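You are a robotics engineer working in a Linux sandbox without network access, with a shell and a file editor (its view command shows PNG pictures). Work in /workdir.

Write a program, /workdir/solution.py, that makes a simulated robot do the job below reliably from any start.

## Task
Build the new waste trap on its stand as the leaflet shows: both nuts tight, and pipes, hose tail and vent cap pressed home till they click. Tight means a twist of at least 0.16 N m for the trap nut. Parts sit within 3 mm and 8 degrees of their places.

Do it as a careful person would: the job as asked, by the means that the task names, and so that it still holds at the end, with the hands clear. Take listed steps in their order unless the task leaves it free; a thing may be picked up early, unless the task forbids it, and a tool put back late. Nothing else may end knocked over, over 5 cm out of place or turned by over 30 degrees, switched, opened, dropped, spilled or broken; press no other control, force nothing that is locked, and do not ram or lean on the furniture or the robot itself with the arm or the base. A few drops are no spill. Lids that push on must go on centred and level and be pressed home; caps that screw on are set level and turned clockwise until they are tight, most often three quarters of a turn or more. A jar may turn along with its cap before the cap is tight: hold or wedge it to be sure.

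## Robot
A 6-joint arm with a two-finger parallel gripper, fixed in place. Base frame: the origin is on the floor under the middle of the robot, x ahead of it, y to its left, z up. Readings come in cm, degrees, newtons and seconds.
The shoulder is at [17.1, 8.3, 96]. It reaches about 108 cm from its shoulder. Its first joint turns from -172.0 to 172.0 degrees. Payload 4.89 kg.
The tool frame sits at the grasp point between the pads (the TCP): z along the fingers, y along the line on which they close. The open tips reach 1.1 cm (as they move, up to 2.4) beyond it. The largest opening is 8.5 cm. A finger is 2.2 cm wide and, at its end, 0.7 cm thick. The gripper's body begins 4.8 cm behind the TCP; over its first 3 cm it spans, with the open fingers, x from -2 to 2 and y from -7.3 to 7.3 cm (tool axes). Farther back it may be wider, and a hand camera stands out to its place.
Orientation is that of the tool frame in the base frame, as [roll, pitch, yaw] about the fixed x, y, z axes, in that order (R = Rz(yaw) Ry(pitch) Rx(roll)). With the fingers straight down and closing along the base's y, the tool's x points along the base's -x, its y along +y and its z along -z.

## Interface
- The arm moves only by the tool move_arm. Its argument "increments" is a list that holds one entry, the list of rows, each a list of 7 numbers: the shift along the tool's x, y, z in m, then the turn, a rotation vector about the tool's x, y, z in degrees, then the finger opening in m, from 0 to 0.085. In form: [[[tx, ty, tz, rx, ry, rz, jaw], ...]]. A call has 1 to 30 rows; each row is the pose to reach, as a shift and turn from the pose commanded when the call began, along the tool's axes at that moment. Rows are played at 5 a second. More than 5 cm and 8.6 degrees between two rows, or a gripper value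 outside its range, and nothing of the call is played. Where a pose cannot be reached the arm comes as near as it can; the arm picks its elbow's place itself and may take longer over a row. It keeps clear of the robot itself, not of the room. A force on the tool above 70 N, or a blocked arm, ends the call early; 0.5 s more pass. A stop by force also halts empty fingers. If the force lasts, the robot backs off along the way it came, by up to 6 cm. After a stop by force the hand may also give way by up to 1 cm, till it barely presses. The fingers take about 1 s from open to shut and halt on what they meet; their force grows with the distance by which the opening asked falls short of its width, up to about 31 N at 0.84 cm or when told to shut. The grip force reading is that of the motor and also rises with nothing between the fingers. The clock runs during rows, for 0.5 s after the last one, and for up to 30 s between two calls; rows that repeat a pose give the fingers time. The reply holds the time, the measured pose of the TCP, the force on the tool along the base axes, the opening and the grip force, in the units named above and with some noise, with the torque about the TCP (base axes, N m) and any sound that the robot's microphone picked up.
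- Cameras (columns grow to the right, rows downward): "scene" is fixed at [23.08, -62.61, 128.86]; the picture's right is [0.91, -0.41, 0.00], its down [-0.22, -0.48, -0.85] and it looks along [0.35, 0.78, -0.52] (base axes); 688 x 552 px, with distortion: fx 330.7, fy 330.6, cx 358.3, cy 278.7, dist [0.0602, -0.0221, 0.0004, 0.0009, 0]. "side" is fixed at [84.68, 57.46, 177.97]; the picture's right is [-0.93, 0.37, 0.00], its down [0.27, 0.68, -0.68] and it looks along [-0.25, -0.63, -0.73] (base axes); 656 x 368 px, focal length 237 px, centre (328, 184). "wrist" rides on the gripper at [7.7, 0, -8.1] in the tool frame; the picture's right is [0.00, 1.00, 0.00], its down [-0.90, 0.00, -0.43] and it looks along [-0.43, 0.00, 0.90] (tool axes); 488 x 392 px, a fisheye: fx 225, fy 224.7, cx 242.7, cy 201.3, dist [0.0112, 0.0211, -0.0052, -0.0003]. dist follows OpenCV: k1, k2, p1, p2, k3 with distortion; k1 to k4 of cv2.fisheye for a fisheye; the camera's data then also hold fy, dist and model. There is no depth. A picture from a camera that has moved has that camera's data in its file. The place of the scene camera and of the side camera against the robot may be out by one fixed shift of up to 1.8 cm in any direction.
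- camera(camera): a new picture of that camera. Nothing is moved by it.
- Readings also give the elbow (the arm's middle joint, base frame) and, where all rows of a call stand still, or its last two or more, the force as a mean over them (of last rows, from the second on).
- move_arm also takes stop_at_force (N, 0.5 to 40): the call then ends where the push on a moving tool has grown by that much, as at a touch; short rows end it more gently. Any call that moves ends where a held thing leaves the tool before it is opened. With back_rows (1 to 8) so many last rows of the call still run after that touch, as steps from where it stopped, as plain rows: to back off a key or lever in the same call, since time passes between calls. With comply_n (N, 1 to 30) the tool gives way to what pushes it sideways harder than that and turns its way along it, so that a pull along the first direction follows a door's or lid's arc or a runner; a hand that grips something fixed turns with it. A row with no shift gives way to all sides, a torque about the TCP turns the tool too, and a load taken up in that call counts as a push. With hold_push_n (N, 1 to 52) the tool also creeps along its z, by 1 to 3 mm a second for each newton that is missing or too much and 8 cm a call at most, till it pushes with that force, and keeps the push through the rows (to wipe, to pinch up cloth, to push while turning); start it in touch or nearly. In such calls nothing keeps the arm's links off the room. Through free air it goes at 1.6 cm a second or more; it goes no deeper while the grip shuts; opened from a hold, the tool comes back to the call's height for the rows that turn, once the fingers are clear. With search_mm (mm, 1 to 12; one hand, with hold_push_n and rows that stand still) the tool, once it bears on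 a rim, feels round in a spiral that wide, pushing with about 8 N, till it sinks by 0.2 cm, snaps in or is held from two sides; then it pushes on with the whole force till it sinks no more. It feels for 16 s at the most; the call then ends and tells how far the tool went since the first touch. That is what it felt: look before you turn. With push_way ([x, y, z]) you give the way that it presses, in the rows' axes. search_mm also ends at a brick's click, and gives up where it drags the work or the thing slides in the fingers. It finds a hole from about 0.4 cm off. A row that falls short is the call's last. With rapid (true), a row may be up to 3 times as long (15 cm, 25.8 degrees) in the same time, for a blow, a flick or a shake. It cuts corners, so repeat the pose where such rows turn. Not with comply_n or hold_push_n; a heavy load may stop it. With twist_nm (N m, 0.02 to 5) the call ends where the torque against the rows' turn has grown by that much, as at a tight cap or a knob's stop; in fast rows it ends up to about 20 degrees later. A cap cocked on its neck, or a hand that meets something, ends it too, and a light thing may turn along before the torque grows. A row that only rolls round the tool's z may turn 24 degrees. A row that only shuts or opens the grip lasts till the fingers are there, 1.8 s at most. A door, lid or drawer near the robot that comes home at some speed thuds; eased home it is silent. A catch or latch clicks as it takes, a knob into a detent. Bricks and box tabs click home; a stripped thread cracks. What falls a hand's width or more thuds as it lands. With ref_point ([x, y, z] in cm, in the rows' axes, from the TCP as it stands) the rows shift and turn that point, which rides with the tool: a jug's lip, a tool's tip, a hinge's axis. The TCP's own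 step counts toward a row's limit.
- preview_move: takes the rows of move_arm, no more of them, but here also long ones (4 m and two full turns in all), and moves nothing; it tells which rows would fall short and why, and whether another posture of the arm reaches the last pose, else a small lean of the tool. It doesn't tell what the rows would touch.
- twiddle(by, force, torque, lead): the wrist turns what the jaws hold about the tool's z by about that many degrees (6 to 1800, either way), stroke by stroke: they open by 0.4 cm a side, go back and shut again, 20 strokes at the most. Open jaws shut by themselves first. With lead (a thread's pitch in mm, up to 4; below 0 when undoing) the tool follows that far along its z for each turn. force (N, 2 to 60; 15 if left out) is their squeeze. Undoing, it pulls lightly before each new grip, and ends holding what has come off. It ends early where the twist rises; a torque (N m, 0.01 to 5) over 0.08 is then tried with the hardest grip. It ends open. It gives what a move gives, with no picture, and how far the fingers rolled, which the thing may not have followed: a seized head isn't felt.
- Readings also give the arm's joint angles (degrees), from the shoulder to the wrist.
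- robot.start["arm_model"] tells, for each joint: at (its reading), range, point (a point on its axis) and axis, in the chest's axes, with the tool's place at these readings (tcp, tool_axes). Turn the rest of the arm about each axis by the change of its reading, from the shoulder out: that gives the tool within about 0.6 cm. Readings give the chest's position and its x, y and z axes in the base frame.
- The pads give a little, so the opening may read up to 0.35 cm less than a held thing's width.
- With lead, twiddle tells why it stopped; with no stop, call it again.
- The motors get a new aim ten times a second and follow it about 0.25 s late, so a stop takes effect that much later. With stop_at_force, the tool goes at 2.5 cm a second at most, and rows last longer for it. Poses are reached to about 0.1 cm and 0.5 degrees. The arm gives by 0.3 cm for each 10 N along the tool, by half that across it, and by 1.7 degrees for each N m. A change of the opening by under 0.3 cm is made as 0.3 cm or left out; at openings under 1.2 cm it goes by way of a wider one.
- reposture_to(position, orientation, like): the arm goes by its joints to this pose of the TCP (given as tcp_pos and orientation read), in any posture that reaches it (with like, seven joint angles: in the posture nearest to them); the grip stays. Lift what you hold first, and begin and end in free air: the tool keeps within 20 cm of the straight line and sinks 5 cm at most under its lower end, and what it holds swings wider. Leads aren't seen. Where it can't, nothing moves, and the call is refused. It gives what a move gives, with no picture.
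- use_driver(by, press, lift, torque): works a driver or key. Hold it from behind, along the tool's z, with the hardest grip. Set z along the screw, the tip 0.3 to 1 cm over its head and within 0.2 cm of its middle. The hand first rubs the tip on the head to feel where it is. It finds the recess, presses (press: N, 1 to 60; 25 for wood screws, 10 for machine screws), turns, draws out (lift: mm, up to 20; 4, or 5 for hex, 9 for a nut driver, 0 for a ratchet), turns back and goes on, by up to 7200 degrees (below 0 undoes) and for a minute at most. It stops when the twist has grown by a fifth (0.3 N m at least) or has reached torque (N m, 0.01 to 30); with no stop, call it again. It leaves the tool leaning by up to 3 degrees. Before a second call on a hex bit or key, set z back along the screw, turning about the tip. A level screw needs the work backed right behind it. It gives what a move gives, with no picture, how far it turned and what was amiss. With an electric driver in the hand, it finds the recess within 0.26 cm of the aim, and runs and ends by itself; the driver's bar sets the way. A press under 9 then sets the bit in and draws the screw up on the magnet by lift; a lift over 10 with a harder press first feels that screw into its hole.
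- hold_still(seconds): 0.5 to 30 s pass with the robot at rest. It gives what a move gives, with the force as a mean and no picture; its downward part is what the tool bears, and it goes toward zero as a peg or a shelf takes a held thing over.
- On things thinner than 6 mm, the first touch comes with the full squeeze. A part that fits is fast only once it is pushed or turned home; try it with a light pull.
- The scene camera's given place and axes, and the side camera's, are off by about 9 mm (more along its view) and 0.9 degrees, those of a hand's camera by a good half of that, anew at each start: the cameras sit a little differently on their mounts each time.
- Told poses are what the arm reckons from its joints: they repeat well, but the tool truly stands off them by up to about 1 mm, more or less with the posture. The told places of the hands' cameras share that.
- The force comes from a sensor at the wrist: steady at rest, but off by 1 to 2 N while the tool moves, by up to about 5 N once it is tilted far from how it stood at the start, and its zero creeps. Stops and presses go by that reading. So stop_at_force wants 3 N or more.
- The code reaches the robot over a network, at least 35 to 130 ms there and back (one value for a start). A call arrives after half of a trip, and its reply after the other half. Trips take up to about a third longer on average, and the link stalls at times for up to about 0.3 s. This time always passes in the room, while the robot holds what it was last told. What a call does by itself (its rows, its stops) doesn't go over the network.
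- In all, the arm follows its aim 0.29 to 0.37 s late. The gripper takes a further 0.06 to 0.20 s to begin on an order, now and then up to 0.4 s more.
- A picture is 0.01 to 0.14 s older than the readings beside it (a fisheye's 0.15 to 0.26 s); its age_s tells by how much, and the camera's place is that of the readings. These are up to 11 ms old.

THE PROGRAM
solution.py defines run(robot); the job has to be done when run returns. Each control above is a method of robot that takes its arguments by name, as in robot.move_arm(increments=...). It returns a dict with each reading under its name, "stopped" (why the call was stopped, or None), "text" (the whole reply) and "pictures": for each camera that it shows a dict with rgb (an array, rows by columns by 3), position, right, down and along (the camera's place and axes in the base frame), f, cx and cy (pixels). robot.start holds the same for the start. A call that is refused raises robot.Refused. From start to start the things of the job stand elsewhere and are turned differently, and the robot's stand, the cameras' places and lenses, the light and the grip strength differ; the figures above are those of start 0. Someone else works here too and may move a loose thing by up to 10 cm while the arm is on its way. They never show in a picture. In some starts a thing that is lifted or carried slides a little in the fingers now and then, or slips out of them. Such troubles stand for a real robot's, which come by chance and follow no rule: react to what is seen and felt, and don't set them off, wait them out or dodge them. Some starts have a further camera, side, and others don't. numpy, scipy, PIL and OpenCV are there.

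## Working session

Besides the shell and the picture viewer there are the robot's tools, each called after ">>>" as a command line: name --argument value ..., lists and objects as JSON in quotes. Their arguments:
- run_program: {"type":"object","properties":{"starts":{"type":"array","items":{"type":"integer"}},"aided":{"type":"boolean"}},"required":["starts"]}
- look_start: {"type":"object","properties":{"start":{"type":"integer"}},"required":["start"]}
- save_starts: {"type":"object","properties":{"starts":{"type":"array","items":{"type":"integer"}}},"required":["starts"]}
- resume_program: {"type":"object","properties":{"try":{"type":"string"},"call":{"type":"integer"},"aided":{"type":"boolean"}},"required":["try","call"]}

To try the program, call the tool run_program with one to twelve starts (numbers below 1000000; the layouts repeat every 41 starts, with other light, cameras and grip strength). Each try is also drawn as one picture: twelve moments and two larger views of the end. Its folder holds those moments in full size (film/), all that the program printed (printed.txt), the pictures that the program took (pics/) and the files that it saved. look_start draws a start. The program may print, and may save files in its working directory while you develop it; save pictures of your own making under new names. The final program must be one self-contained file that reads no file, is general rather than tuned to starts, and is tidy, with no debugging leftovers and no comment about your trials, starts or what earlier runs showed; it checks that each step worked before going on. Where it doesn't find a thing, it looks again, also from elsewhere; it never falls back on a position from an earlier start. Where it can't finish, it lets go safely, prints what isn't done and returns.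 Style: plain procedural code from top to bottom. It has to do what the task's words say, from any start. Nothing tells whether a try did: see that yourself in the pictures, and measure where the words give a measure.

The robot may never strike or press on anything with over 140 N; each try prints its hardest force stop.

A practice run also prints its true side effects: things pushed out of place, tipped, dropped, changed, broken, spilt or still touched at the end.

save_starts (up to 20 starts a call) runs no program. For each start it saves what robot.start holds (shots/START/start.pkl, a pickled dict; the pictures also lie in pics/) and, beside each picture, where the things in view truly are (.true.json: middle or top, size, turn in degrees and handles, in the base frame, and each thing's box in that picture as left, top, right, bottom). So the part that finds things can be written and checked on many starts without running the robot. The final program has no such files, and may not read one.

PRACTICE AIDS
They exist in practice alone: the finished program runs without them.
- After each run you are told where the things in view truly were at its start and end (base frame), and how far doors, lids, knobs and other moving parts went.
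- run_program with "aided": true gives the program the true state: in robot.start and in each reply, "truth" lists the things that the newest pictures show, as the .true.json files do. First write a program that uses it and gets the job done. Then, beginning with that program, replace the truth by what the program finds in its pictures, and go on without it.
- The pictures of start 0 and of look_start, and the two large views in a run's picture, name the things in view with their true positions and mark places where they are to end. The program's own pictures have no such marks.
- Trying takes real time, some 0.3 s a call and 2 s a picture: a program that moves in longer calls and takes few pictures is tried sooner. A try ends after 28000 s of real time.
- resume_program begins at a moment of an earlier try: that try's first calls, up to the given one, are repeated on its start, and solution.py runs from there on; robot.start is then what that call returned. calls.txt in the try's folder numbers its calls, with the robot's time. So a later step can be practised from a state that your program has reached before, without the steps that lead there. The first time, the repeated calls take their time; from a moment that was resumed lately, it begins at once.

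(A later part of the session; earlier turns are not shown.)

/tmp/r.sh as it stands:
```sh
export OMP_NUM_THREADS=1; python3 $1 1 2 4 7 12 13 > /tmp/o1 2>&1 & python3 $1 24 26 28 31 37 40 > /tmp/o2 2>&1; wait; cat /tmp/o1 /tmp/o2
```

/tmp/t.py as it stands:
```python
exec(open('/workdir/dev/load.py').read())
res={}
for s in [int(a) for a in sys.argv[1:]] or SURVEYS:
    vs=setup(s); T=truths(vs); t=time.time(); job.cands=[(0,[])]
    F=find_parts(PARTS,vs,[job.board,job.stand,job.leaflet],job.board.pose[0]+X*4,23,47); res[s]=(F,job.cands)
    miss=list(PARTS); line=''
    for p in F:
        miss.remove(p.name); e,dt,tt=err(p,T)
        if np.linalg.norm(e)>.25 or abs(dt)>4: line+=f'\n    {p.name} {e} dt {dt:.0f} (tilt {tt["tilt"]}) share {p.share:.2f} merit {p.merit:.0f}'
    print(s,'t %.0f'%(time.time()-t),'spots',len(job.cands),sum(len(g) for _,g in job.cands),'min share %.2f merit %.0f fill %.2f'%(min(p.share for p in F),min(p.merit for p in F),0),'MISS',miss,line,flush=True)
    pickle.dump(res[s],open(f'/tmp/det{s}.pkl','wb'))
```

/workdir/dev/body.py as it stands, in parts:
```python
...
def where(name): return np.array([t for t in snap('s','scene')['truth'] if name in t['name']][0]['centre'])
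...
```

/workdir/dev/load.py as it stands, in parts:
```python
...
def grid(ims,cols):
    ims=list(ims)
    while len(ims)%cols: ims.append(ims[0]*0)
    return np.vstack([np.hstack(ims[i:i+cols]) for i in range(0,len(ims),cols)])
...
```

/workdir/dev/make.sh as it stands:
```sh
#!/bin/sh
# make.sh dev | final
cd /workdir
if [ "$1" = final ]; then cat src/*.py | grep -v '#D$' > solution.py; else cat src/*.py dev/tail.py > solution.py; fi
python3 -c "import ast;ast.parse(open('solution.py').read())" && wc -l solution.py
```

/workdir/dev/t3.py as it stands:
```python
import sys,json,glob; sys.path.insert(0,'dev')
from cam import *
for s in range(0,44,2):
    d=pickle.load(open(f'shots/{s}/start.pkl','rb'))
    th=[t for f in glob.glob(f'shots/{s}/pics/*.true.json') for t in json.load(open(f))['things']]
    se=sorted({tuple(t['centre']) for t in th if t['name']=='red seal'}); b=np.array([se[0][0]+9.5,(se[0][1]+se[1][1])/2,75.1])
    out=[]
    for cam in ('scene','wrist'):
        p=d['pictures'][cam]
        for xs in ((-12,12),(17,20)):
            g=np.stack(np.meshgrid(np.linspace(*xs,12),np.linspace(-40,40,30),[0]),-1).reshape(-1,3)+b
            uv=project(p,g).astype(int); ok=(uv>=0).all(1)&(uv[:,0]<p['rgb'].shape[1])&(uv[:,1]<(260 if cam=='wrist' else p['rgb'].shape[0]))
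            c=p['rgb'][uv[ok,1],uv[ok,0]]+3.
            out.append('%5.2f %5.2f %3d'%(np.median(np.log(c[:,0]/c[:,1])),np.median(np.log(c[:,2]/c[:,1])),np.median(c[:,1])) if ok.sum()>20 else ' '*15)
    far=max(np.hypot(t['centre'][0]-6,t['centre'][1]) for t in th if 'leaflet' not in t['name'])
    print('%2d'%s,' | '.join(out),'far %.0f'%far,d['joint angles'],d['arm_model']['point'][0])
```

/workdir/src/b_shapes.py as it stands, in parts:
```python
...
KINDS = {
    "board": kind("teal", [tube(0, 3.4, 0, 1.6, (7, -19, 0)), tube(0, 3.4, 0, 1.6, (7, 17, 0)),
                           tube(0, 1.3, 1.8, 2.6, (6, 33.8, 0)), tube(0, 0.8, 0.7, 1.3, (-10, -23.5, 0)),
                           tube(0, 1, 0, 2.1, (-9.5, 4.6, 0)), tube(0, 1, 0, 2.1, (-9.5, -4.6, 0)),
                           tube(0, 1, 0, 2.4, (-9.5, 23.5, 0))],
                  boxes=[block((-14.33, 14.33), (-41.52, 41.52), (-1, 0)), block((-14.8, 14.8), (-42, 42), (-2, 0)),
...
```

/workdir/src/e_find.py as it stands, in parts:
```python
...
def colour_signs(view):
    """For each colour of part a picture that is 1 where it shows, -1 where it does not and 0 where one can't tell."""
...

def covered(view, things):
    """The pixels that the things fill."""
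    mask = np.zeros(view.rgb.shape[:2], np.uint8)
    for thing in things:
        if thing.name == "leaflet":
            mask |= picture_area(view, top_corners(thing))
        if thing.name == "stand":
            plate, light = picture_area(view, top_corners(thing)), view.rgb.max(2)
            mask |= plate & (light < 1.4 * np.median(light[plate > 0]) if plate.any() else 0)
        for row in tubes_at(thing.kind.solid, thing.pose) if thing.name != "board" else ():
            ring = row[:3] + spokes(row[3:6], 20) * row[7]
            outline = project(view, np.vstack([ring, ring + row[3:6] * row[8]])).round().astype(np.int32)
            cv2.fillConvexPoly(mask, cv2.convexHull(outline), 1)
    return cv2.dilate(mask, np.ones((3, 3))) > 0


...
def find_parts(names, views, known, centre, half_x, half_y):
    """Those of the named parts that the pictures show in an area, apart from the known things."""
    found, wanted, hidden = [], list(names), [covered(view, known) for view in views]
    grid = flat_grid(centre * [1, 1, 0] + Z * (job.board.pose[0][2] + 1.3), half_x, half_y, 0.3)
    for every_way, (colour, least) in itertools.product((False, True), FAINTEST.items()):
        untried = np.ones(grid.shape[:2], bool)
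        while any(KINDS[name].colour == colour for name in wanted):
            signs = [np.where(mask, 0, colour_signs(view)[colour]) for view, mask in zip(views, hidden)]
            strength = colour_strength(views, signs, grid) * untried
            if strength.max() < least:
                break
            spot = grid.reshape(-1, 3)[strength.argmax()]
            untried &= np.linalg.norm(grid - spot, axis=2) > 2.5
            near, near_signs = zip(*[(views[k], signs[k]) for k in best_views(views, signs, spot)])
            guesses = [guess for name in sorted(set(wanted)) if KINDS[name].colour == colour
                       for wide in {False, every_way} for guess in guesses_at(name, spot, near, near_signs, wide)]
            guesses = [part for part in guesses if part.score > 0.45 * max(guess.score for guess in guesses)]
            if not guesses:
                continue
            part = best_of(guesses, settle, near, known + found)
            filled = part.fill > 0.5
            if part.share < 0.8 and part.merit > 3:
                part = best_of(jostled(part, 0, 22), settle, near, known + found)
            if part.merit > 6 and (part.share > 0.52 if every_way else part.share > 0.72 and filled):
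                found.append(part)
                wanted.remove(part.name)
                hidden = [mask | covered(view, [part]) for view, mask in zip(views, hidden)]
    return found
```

```bash
cd /workdir; python3 - <<'E'
import re
p='src/e_find.py'; s=open(p).read()
s=s.replace('''def covered(view, things):
    """The pixels that the things fill."""''','''def covered(view, things, whole_plate=True):
    """The pixels that the things fill. Bright patches on the stand's plate may be left out."""''')
s=s.replace('''mask |= plate & (light < 1.4 * np.median(light[plate > 0]) if plate.any() else 0)''','''mask |= plate if whole_plate or not plate.any() else plate & (light < 1.4 * np.median(light[plate > 0]))''')
s=s.replace('''    found, wanted, hidden = [], list(names), [covered(view, known) for view in views]
''','''    found, wanted = [], list(names)
''')
s=s.replace('''        untried = np.ones(grid.shape[:2], bool)
        while any(KINDS[name].colour == colour for name in wanted):
            signs = [np.where(mask, 0, colour_signs(view)[colour]) for view, mask in zip(views, hidden)]
''','''        untried = np.ones(grid.shape[:2], bool)
        hidden = [covered(view, known + found, not every_way) for view in views if wanted]
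        while any(KINDS[name].colour == colour for name in wanted):
            signs = [np.where(mask, 0, colour_signs(view)[colour]) for view, mask in zip(views, hidden)]
''')
open(p,'w').write(s)
E
time sh /tmp/r.sh /tmp/t.py; time sh /tmp/r.sh /tmp/t3.py
```

```text
1 t 19 spots 1 0 min share 0.57 merit 14 fill 0.00 MISS [] 
    outlet tee [ 0.11 -0.22  0.09] dt -0 (tilt 90) share 0.83 merit 45
2 t 9 spots 1 0 min share 0.79 merit 16 fill 0.00 MISS [] 
4 t 9 spots 1 0 min share 0.78 merit 19 fill 0.00 MISS [] 
7 t 14 spots 1 0 min share 0.65 merit 14 fill 0.00 MISS [] 
12 t 9 spots 1 0 min share 0.75 merit 12 fill 0.00 MISS [] 
13 t 7 spots 1 0 min share 0.80 merit 16 fill 0.00 MISS [] 
24 t 9 spots 1 0 min share 0.73 merit 14 fill 0.00 MISS [] 
26 t 21 spots 1 0 min share 0.75 merit 18 fill 0.00 MISS [] 
28 t 16 spots 1 0 min share 0.58 merit 14 fill 0.00 MISS [] 
    hose tail [-0.03 -0.01 -0.31] dt 1 (tilt 113) share 0.74 merit 19
31 t 14 spots 1 0 min share 0.60 merit 12 fill 0.00 MISS [] 
37 t 9 spots 1 0 min share 0.65 merit 17 fill 0.00 MISS [] 
40 t 19 spots 1 0 min share 0.66 merit 12 fill 0.00 MISS [] 
    vent float [-0.16 -0.03  0.12] dt 7 (tilt 90) share 0.72 merit 12
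1 x73 seal 1.5 0/0 | seal 1.5 0/0 | nut 0.4 4/15 | nut 0.4 9/15 | pipe 1.6 40/45 | tee 3.8 47/45 | valv 0.4 0/0 | floa 0.6 0/0 | tail 1.1 27/60 | cap 0.2 0/0 | gask 1.4 0/0 | bowl 0.7 0/0 | stra 0.4 0/0 | t 27
2 x78 seal 1.5 0/0 | seal 1.5 0/0 | nut 0.3 6/15 | nut 0.2 0/0 | pipe 0.4 0/0 | tee 2.8 32/60 | valv 0.4 0/0 | floa 0.6 0/0 | tail 1.0 29/60 | cap 3.0 15/90 | gask 1.4 0/0 | bowl 0.7 0/0 | stra 0.4 0/0 | t 28
4 x68 seal 1.5 0/0 | seal 1.5 0/0 | nut 0.2 0/0 | nut 0.3 6/15 | pipe 1.8 25/60 | tee 2.6 0/90 | valv 0.4 0/0 | floa 0.6 0/0 | tail 1.0 29/60 | cap 0.3 0/0 | gask 1.4 0/0 | bowl 0.7 0/0 | stra 0.4 0/0 | t 27
7 x83 seal 1.5 0/0 | seal 1.5 0/0 | nut 0.2 0/0 | nut 0.3 0/0 | pipe 3.6 37/60 | tee 4.1 53/45 | valv 0.5 15/15 | floa 0.6 0/0 | tail 1.1 36/45 |
   cap NONE [94.8   1.04 75.59] tilt 89 aside True
 gask 1.5 0/0 | bowl 0.7 15/15 | stra 0.4 0/0 | t 34
12 x83 seal 1.5 0/0 | seal 1.5 0/0 | nut 0.2 0/0 | nut 0.2 0/0 |
   pipe NONE [91.51 18.82 76.43] tilt 97 aside True
 tee 0.2 0/0 | valv 4.4 1/90 | floa 0.6 0/0 | tail 1.1 45/45 | cap 0.2 0/0 | gask 1.4 0/0 | bowl 0.7 0/0 | stra 0.6 26/0 | t 31
13 x88 seal 1.5 0/0 | seal 1.5 0/0 | nut 0.2 0/0 | nut 0.2 0/0 | pipe 5.0 24/90 w3.8 | tee 1.9 45/45 | valv 1.5 28/60 | floa 0.9 15/15 | tail 2.4 0/90 | cap 0.2 0/0 | gask 1.4 0/0 | bowl 0.8 15/15 | stra 0.6 0/0 | t 19
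24 x83 seal 1.5 0/0 | seal 1.5 0/0 | nut 0.2 0/0 | nut 0.3 4/15 | pipe 4.2 16/90 | tee 4.0 15/90 | valv 3.0 3/60 | floa 0.7 0/0 | tail 1.1 46/45 | cap 0.2 0/0 | gask 1.4 0/0 | bowl 0.7 0/0 | stra 0.4 0/0 | t 25
26 x83 seal 1.5 0/0 | seal 1.5 0/0 | nut 0.2 0/0 | nut 0.2 0/0 | pipe 0.8 13/30 | tee 2.2 30/60 | valv 0.4 0/0 | floa 0.6 0/0 | tail 1.8 14/75 | cap 0.2 0/0 | gask 1.4 0/0 | bowl 0.7 0/0 | stra 0.4 0/0 | t 27
28 x88 seal 1.5 0/0 | seal 1.5 0/0 | nut 0.2 1/0 | nut 0.2 0/0 | pipe 1.8 40/45 | tee 1.9 45/45 | valv 0.5 0/0 | floa 0.6 0/0 |
   tail NONE [ 98.97 -25.31  75.37] tilt 114 aside True
 cap 0.2 15/15 | gask 1.4 0/0 | bowl 1.2 30/30 | stra 0.6 0/0 | t 26
31 x68 seal 1.5 0/0 | seal 1.5 0/0 | nut 0.2 0/0 | nut 0.3 0/0 | pipe 1.0 33/45 | tee 1.6 42/45 | valv 0.4 0/0 | floa 0.6 0/0 | tail 1.7 21/75 | cap 0.2 0/0 | gask 1.5 0/0 | bowl 0.7 0/0 | stra 0.4 0/0 | t 24
37 x83 seal 1.5 0/0 | seal 1.5 0/0 | nut 0.2 0/0 | nut 0.2 1/0 | pipe 4.4 31/75 | tee 4.5 33/75 | valv 0.4 0/0 | floa 0.6 0/0 | tail 1.7 58/60 | cap 0.6 7/30 | gask 1.4 0/0 | bowl 0.7 0/0 | stra 0.4 0/0 | t 26
40 x83 seal 1.5 0/0 | seal 1.5 0/0 | nut 0.2 0/0 | nut 0.2 0/0 | pipe 2.5 42/45 | tee 1.8 44/45 | valv 0.4 0/0 | floa 2.8 7/90 | tail 1.0 29/60 | cap 0.2 0/0 | gask 1.4 0/0 |
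   bowl NONE [97.08 49.86 76.21] tilt 60 aside False
 stra 0.4 0/0 | t 18
real	1m30.598s
user	2m37.827s
sys	0m0.507s

real	2m47.578s
user	5m13.993s
sys	0m0.228s
```

```bash
cd /workdir; rm -f resume.pkl; dev/make.sh dev
```

```text
1624 solution.py
```

>>> run_program --starts '[0,1,2,4]' --aided true

```text
start 0: the program ran to its end; ended at 1305 s after 668 calls; force stops 0; side effects: none; picture: runs/018_start0/film.png
truly, at the start (base frame, cm): red seal middle [58.1, 5.6, 76.5], turned -90.0 degrees; red seal middle [58.1, -3.6, 76.5], turned -90.0 degrees; waste gasket middle [58.1, 24.5, 76.5], turned -90.0 degrees; waste bowl middle [86.7, 32.0, 76.5], turned 82.0 degrees; basket strainer middle [67.6, 36.5, 77.0], turned 170.0 degrees; blue check valve middle [81.0, -38.6, 76.4], turned -13.0 degrees; yellow vent float middle [80.6, -15.4, 76.3], turned -79.0 degrees; trap nut middle [56.1, 15.9, 76.1], turned 111.0 degrees; trap nut middle [56.0, -14.2, 76.1], turned -112.0 degrees; inlet pipe middle [70.6, 21.1, 76.8], turned 178.0 degrees; hose tail middle [68.2, -12.4, 76.5], turned -4.0 degrees; outlet tee middle [57.1, -32.5, 77.1], turned -127.0 degrees; vent cap middle [53.9, -23.1, 76.6], turned 174.0 degrees
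truly, at the end (base frame, cm): red seal middle [73.1, 5.6, 86.1], turned -93.0 degrees; red seal middle [73.1, -3.6, 86.1], turned -90.0 degrees; waste gasket middle [73.1, 5.6, 92.3], turned -92.0 degrees; waste bowl middle [73.1, 5.6, 92.8], turned 165.0 degrees; basket strainer middle [73.1, 5.6, 94.9], turned 169.0 degrees; trap nut middle [73.1, 5.6, 86.0], turned 117.0 degrees; trap nut middle [73.0, -3.6, 86.0], turned -110.0 degrees; inlet pipe middle [73.1, 7.9, 87.6], turned -91.0 degrees; hose tail middle [73.2, 11.8, 92.6], turned 177.0 degrees; outlet tee middle [73.1, -5.1, 88.6], turned -89.0 degrees; vent cap middle [73.0, -3.6, 94.1], turned 173.0 degrees; trap bend stand middle [73.1, 1.0, 80.6], turned -90.0 degrees; teal work board middle [67.6, 1.0, 76.2], turned -90.0 degrees
inlet nut: the nut does not sit in its place
inlet pipe: the hand did not get where it should (None)
outlet tee: the hand did not get where it should (stopped in row 6: the held thing left the tool; the commanded pose is now the measured one)
hose tail: the hand did not get where it should (None)
vent cap: the hand did not get where it should (None)
bowl: the stand has been moved
The trap is built.

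start 1: the program ran to its end; ended at 1228 s after 602 calls; force stops 0; side effects: none; picture: runs/018_start1/film.png
truly, at the start (base frame, cm): red seal middle [58.1, 15.6, 76.5], turned -90.0 degrees; red seal middle [58.1, 6.4, 76.5], turned -90.0 degrees; waste gasket middle [58.1, 34.5, 76.5], turned -90.0 degrees; waste bowl middle [59.7, 45.6, 77.4], turned -142.0 degrees; basket strainer middle [54.4, 23.7, 77.0], turned -9.0 degrees; blue check valve middle [64.9, 10.0, 76.4], turned -64.0 degrees; yellow vent float middle [74.3, -20.0, 76.3], turned -70.0 degrees; trap nut middle [83.4, 43.3, 75.8], turned -169.0 degrees; trap nut middle [82.4, -18.2, 76.1], turned -67.0 degrees; inlet pipe middle [72.5, 27.4, 76.8], turned -108.0 degrees; hose tail middle [67.4, -12.4, 76.5], turned 25.0 degrees; outlet tee middle [67.3, -5.2, 77.1], turned 7.0 degrees; vent cap middle [65.0, -24.7, 76.6], turned -171.0 degrees; trap bend stand middle [73.1, 11.0, 80.6], turned -90.0 degrees; teal work board middle [67.6, 11.0, 76.2], turned -90.0 degrees; waste trap leaflet middle [97.6, 14.1, 87.3], turned -85.0 degrees
truly, at the end (base frame, cm): red seal middle [73.2, 15.6, 86.1], turned -93.0 degrees; red seal middle [73.1, 6.4, 86.1], turned -91.0 degrees; waste gasket middle [73.1, 15.6, 92.3], turned -88.0 degrees; waste bowl middle [73.2, 15.6, 92.8], turned -142.0 degrees; basket strainer middle [73.2, 15.5, 94.9], turned -9.0 degrees; blue check valve middle [73.2, 21.8, 91.1], turned -66.0 degrees; yellow vent float middle [73.1, 6.4, 93.7], turned -71.0 degrees; trap nut middle [73.1, 15.6, 86.0], turned -164.0 degrees; trap nut middle [73.1, 6.4, 86.0], turned -62.0 degrees; inlet pipe middle [73.2, 18.0, 87.6], turned -91.0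 degrees; hose tail middle [73.2, 21.8, 92.6], turned -46.0 degrees; outlet tee middle [73.1, 4.9, 88.6], turned -90.0 degrees; vent cap middle [73.1, 6.4, 94.1], turned -172.0 degrees; trap bend stand middle [73.1, 11.0, 80.6], turned -90.0 degrees; teal work board middle [67.6, 11.0, 76.2], turned -90.0 degrees
inlet pipe: the hand did not get where it should (stopped in row 3: the held thing left the tool; the commanded pose is now the measured one)
outlet tee: the hand did not get where it should (stopped in row 5: the held thing left the tool; the commanded pose is now the measured one)
hose tail: the hand did not get where it should (None)
vent cap: the hand did not get where it should (None)
The trap is built.

start 2: the program ran to its end; ended at 1718 s after 874 calls; force stops 0; side effects: none; picture: runs/018_start2/film.png
truly, at the start (base frame, cm): red seal middle [63.1, 0.6, 76.5], turned -90.0 degrees; red seal middle [63.1, -8.6, 76.5], turned -90.0 degrees; waste gasket middle [63.1, 19.5, 76.5], turned -90.0 degrees; waste bowl middle [85.1, 30.9, 77.4], turned -160.0 degrees; basket strainer middle [70.9, 26.6, 77.0], turned 18.0 degrees; blue check valve middle [64.3, -41.7, 76.4], turned -169.0 degrees; yellow vent float middle [66.3, -30.4, 76.3], turned 147.0 degrees; trap nut middle [63.7, 11.5, 76.1], turned 17.0 degrees; trap nut middle [57.6, -26.9, 76.0], turned -6.0 degrees; inlet pipe middle [79.6, 15.5, 79.4], turned -90.0 degrees; hose tail middle [81.7, -32.2, 76.5], turned 128.0 degrees; outlet tee middle [63.0, -17.8, 77.1], turned 115.0 degrees; vent cap middle [89.5, -39.0, 75.7], turned -89.0 degrees
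truly, at the end (base frame, cm): red seal middle [78.2, 0.6, 86.1], turned -92.0 degrees; red seal middle [78.2, -8.6, 86.1], turned -90.0 degrees; waste gasket middle [69.8, -39.8, 75.5], turned -104.0 degrees; waste bowl middle [78.1, 0.6, 92.2], turned -167.0 degrees; basket strainer middle [70.9, 26.6, 77.0], turned 18.0 degrees; trap nut middle [78.2, 0.6, 86.0], turned -101.0 degrees; trap nut middle [78.2, -8.6, 86.0], turned 3.0 degrees; inlet pipe middle [78.5, 2.9, 87.7], turned -98.0 degrees; hose tail middle [79.0, 6.8, 92.7], turned -70.0 degrees; outlet tee middle [78.2, -10.1, 88.6], turned -90.0 degrees; vent cap middle [78.2, -8.6, 94.1], turned -132.0 degrees; trap bend stand middle [78.2, -4.0, 80.6], turned -90.0 degrees; teal work board middle [72.6, -4.0, 76.2], turned -90.0 degrees
inlet nut: the nut slipped out of the fingers
inlet pipe: the hand did not get where it should (stopped in row 4: the held thing left the tool; the commanded pose is now the measured one)
outlet tee: the outlet tee slipped out of the fingers
outlet tee: the outlet tee slipped out of the fingers
outlet tee: the hand did not get where it should (None)
hose tail: the hand did not get where it should (None)
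vent cap: the hand did not get where it should (None)
gasket: the gasket slipped out of the fingers
bowl: the bowl does not go into its place
bowl: the stand has been moved
bowl: the hand did not get where it should (stopped in row 7: the held thing left the tool; the commanded pose is now the measured one)
bowl: the bowl slipped out of the fingers
bowl: the bowl does not sit in its place
bowl: the bowl does not sit in its place
bowl: the bowl does not sit in its place
Stopped: the bowl could not be fitted. Not done: bowl, strainer.

start 4: the program ran to its end; ended at 1227 s after 640 calls; force stops 0; side effects: none; picture: runs/018_start4/film.png
truly, at the start (base frame, cm): red seal middle [53.1, 10.6, 76.5], turned -90.0 degrees; red seal middle [53.1, 1.4, 76.5], turned -90.0 degrees; waste gasket middle [53.1, 29.5, 76.5], turned -90.0 degrees; waste bowl middle [63.1, 40.7, 77.4], turned 23.0 degrees; basket strainer middle [52.2, 40.0, 77.0], turned -164.0 degrees; blue check valve middle [47.1, 3.8, 75.4], turned 163.0 degrees; yellow vent float middle [52.7, -28.9, 76.3], turned 116.0 degrees; trap nut middle [54.6, 18.9, 76.1], turned -50.0 degrees; trap nut middle [47.6, -14.7, 76.0], turned -31.0 degrees; inlet pipe middle [63.3, 30.7, 76.8], turned -175.0 degrees; hose tail middle [56.9, -11.6, 76.5], turned -111.0 degrees; outlet tee middle [62.6, -10.3, 77.1], turned 129.0 degrees; vent cap middle [75.9, -18.5, 76.6], turned 144.0 degrees; trap bend stand middle [68.1, 6.0, 80.6], turned -90.0 degrees; teal work board middle [62.6, 6.0, 76.2], turned -90.0 degrees
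truly, at the end (base frame, cm): red seal middle [68.1, 10.6, 86.1], turned -88.0 degrees; red seal middle [68.1, 1.5, 86.1], turned -92.0 degrees; waste gasket middle [68.2, 10.5, 92.3], turned -87.0 degrees; waste bowl middle [68.1, 10.6, 92.9], turned 23.0 degrees; basket strainer middle [68.1, 10.5, 94.9], turned -160.0 degrees; yellow vent float middle [68.2, 1.5, 93.7], turned 117.0 degrees; trap nut middle [68.1, 10.6, 86.0], turned -44.0 degrees; trap nut middle [68.1, 1.4, 86.0], turned -29.0 degrees; inlet pipe middle [68.1, 12.9, 87.6], turned -90.0 degrees; hose tail middle [68.1, 16.8, 92.6], turned 67.0 degrees; outlet tee middle [68.1, -0.1, 88.6], turned -91.0 degrees; vent cap middle [68.1, 1.4, 94.2], turned 144.0 degrees; trap bend stand middle [68.1, 6.0, 80.6], turned -90.0 degrees; teal work board middle [62.6, 6.0, 76.2], turned -90.0 degrees; waste trap leaflet middle [90.9, 11.4, 87.3], turned -88.0 degrees
inlet pipe: the hand did not get where it should (None)
outlet tee: the fingers met something on their way in
outlet tee: the fingers met something on their way in
outlet tee: the stand has been moved
outlet tee: the hand did not get where it should (stopped in row 4: the held thing left the tool; the commanded pose is now the measured one)
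hose tail: the hand did not get where it should (None)
The trap is built.
```

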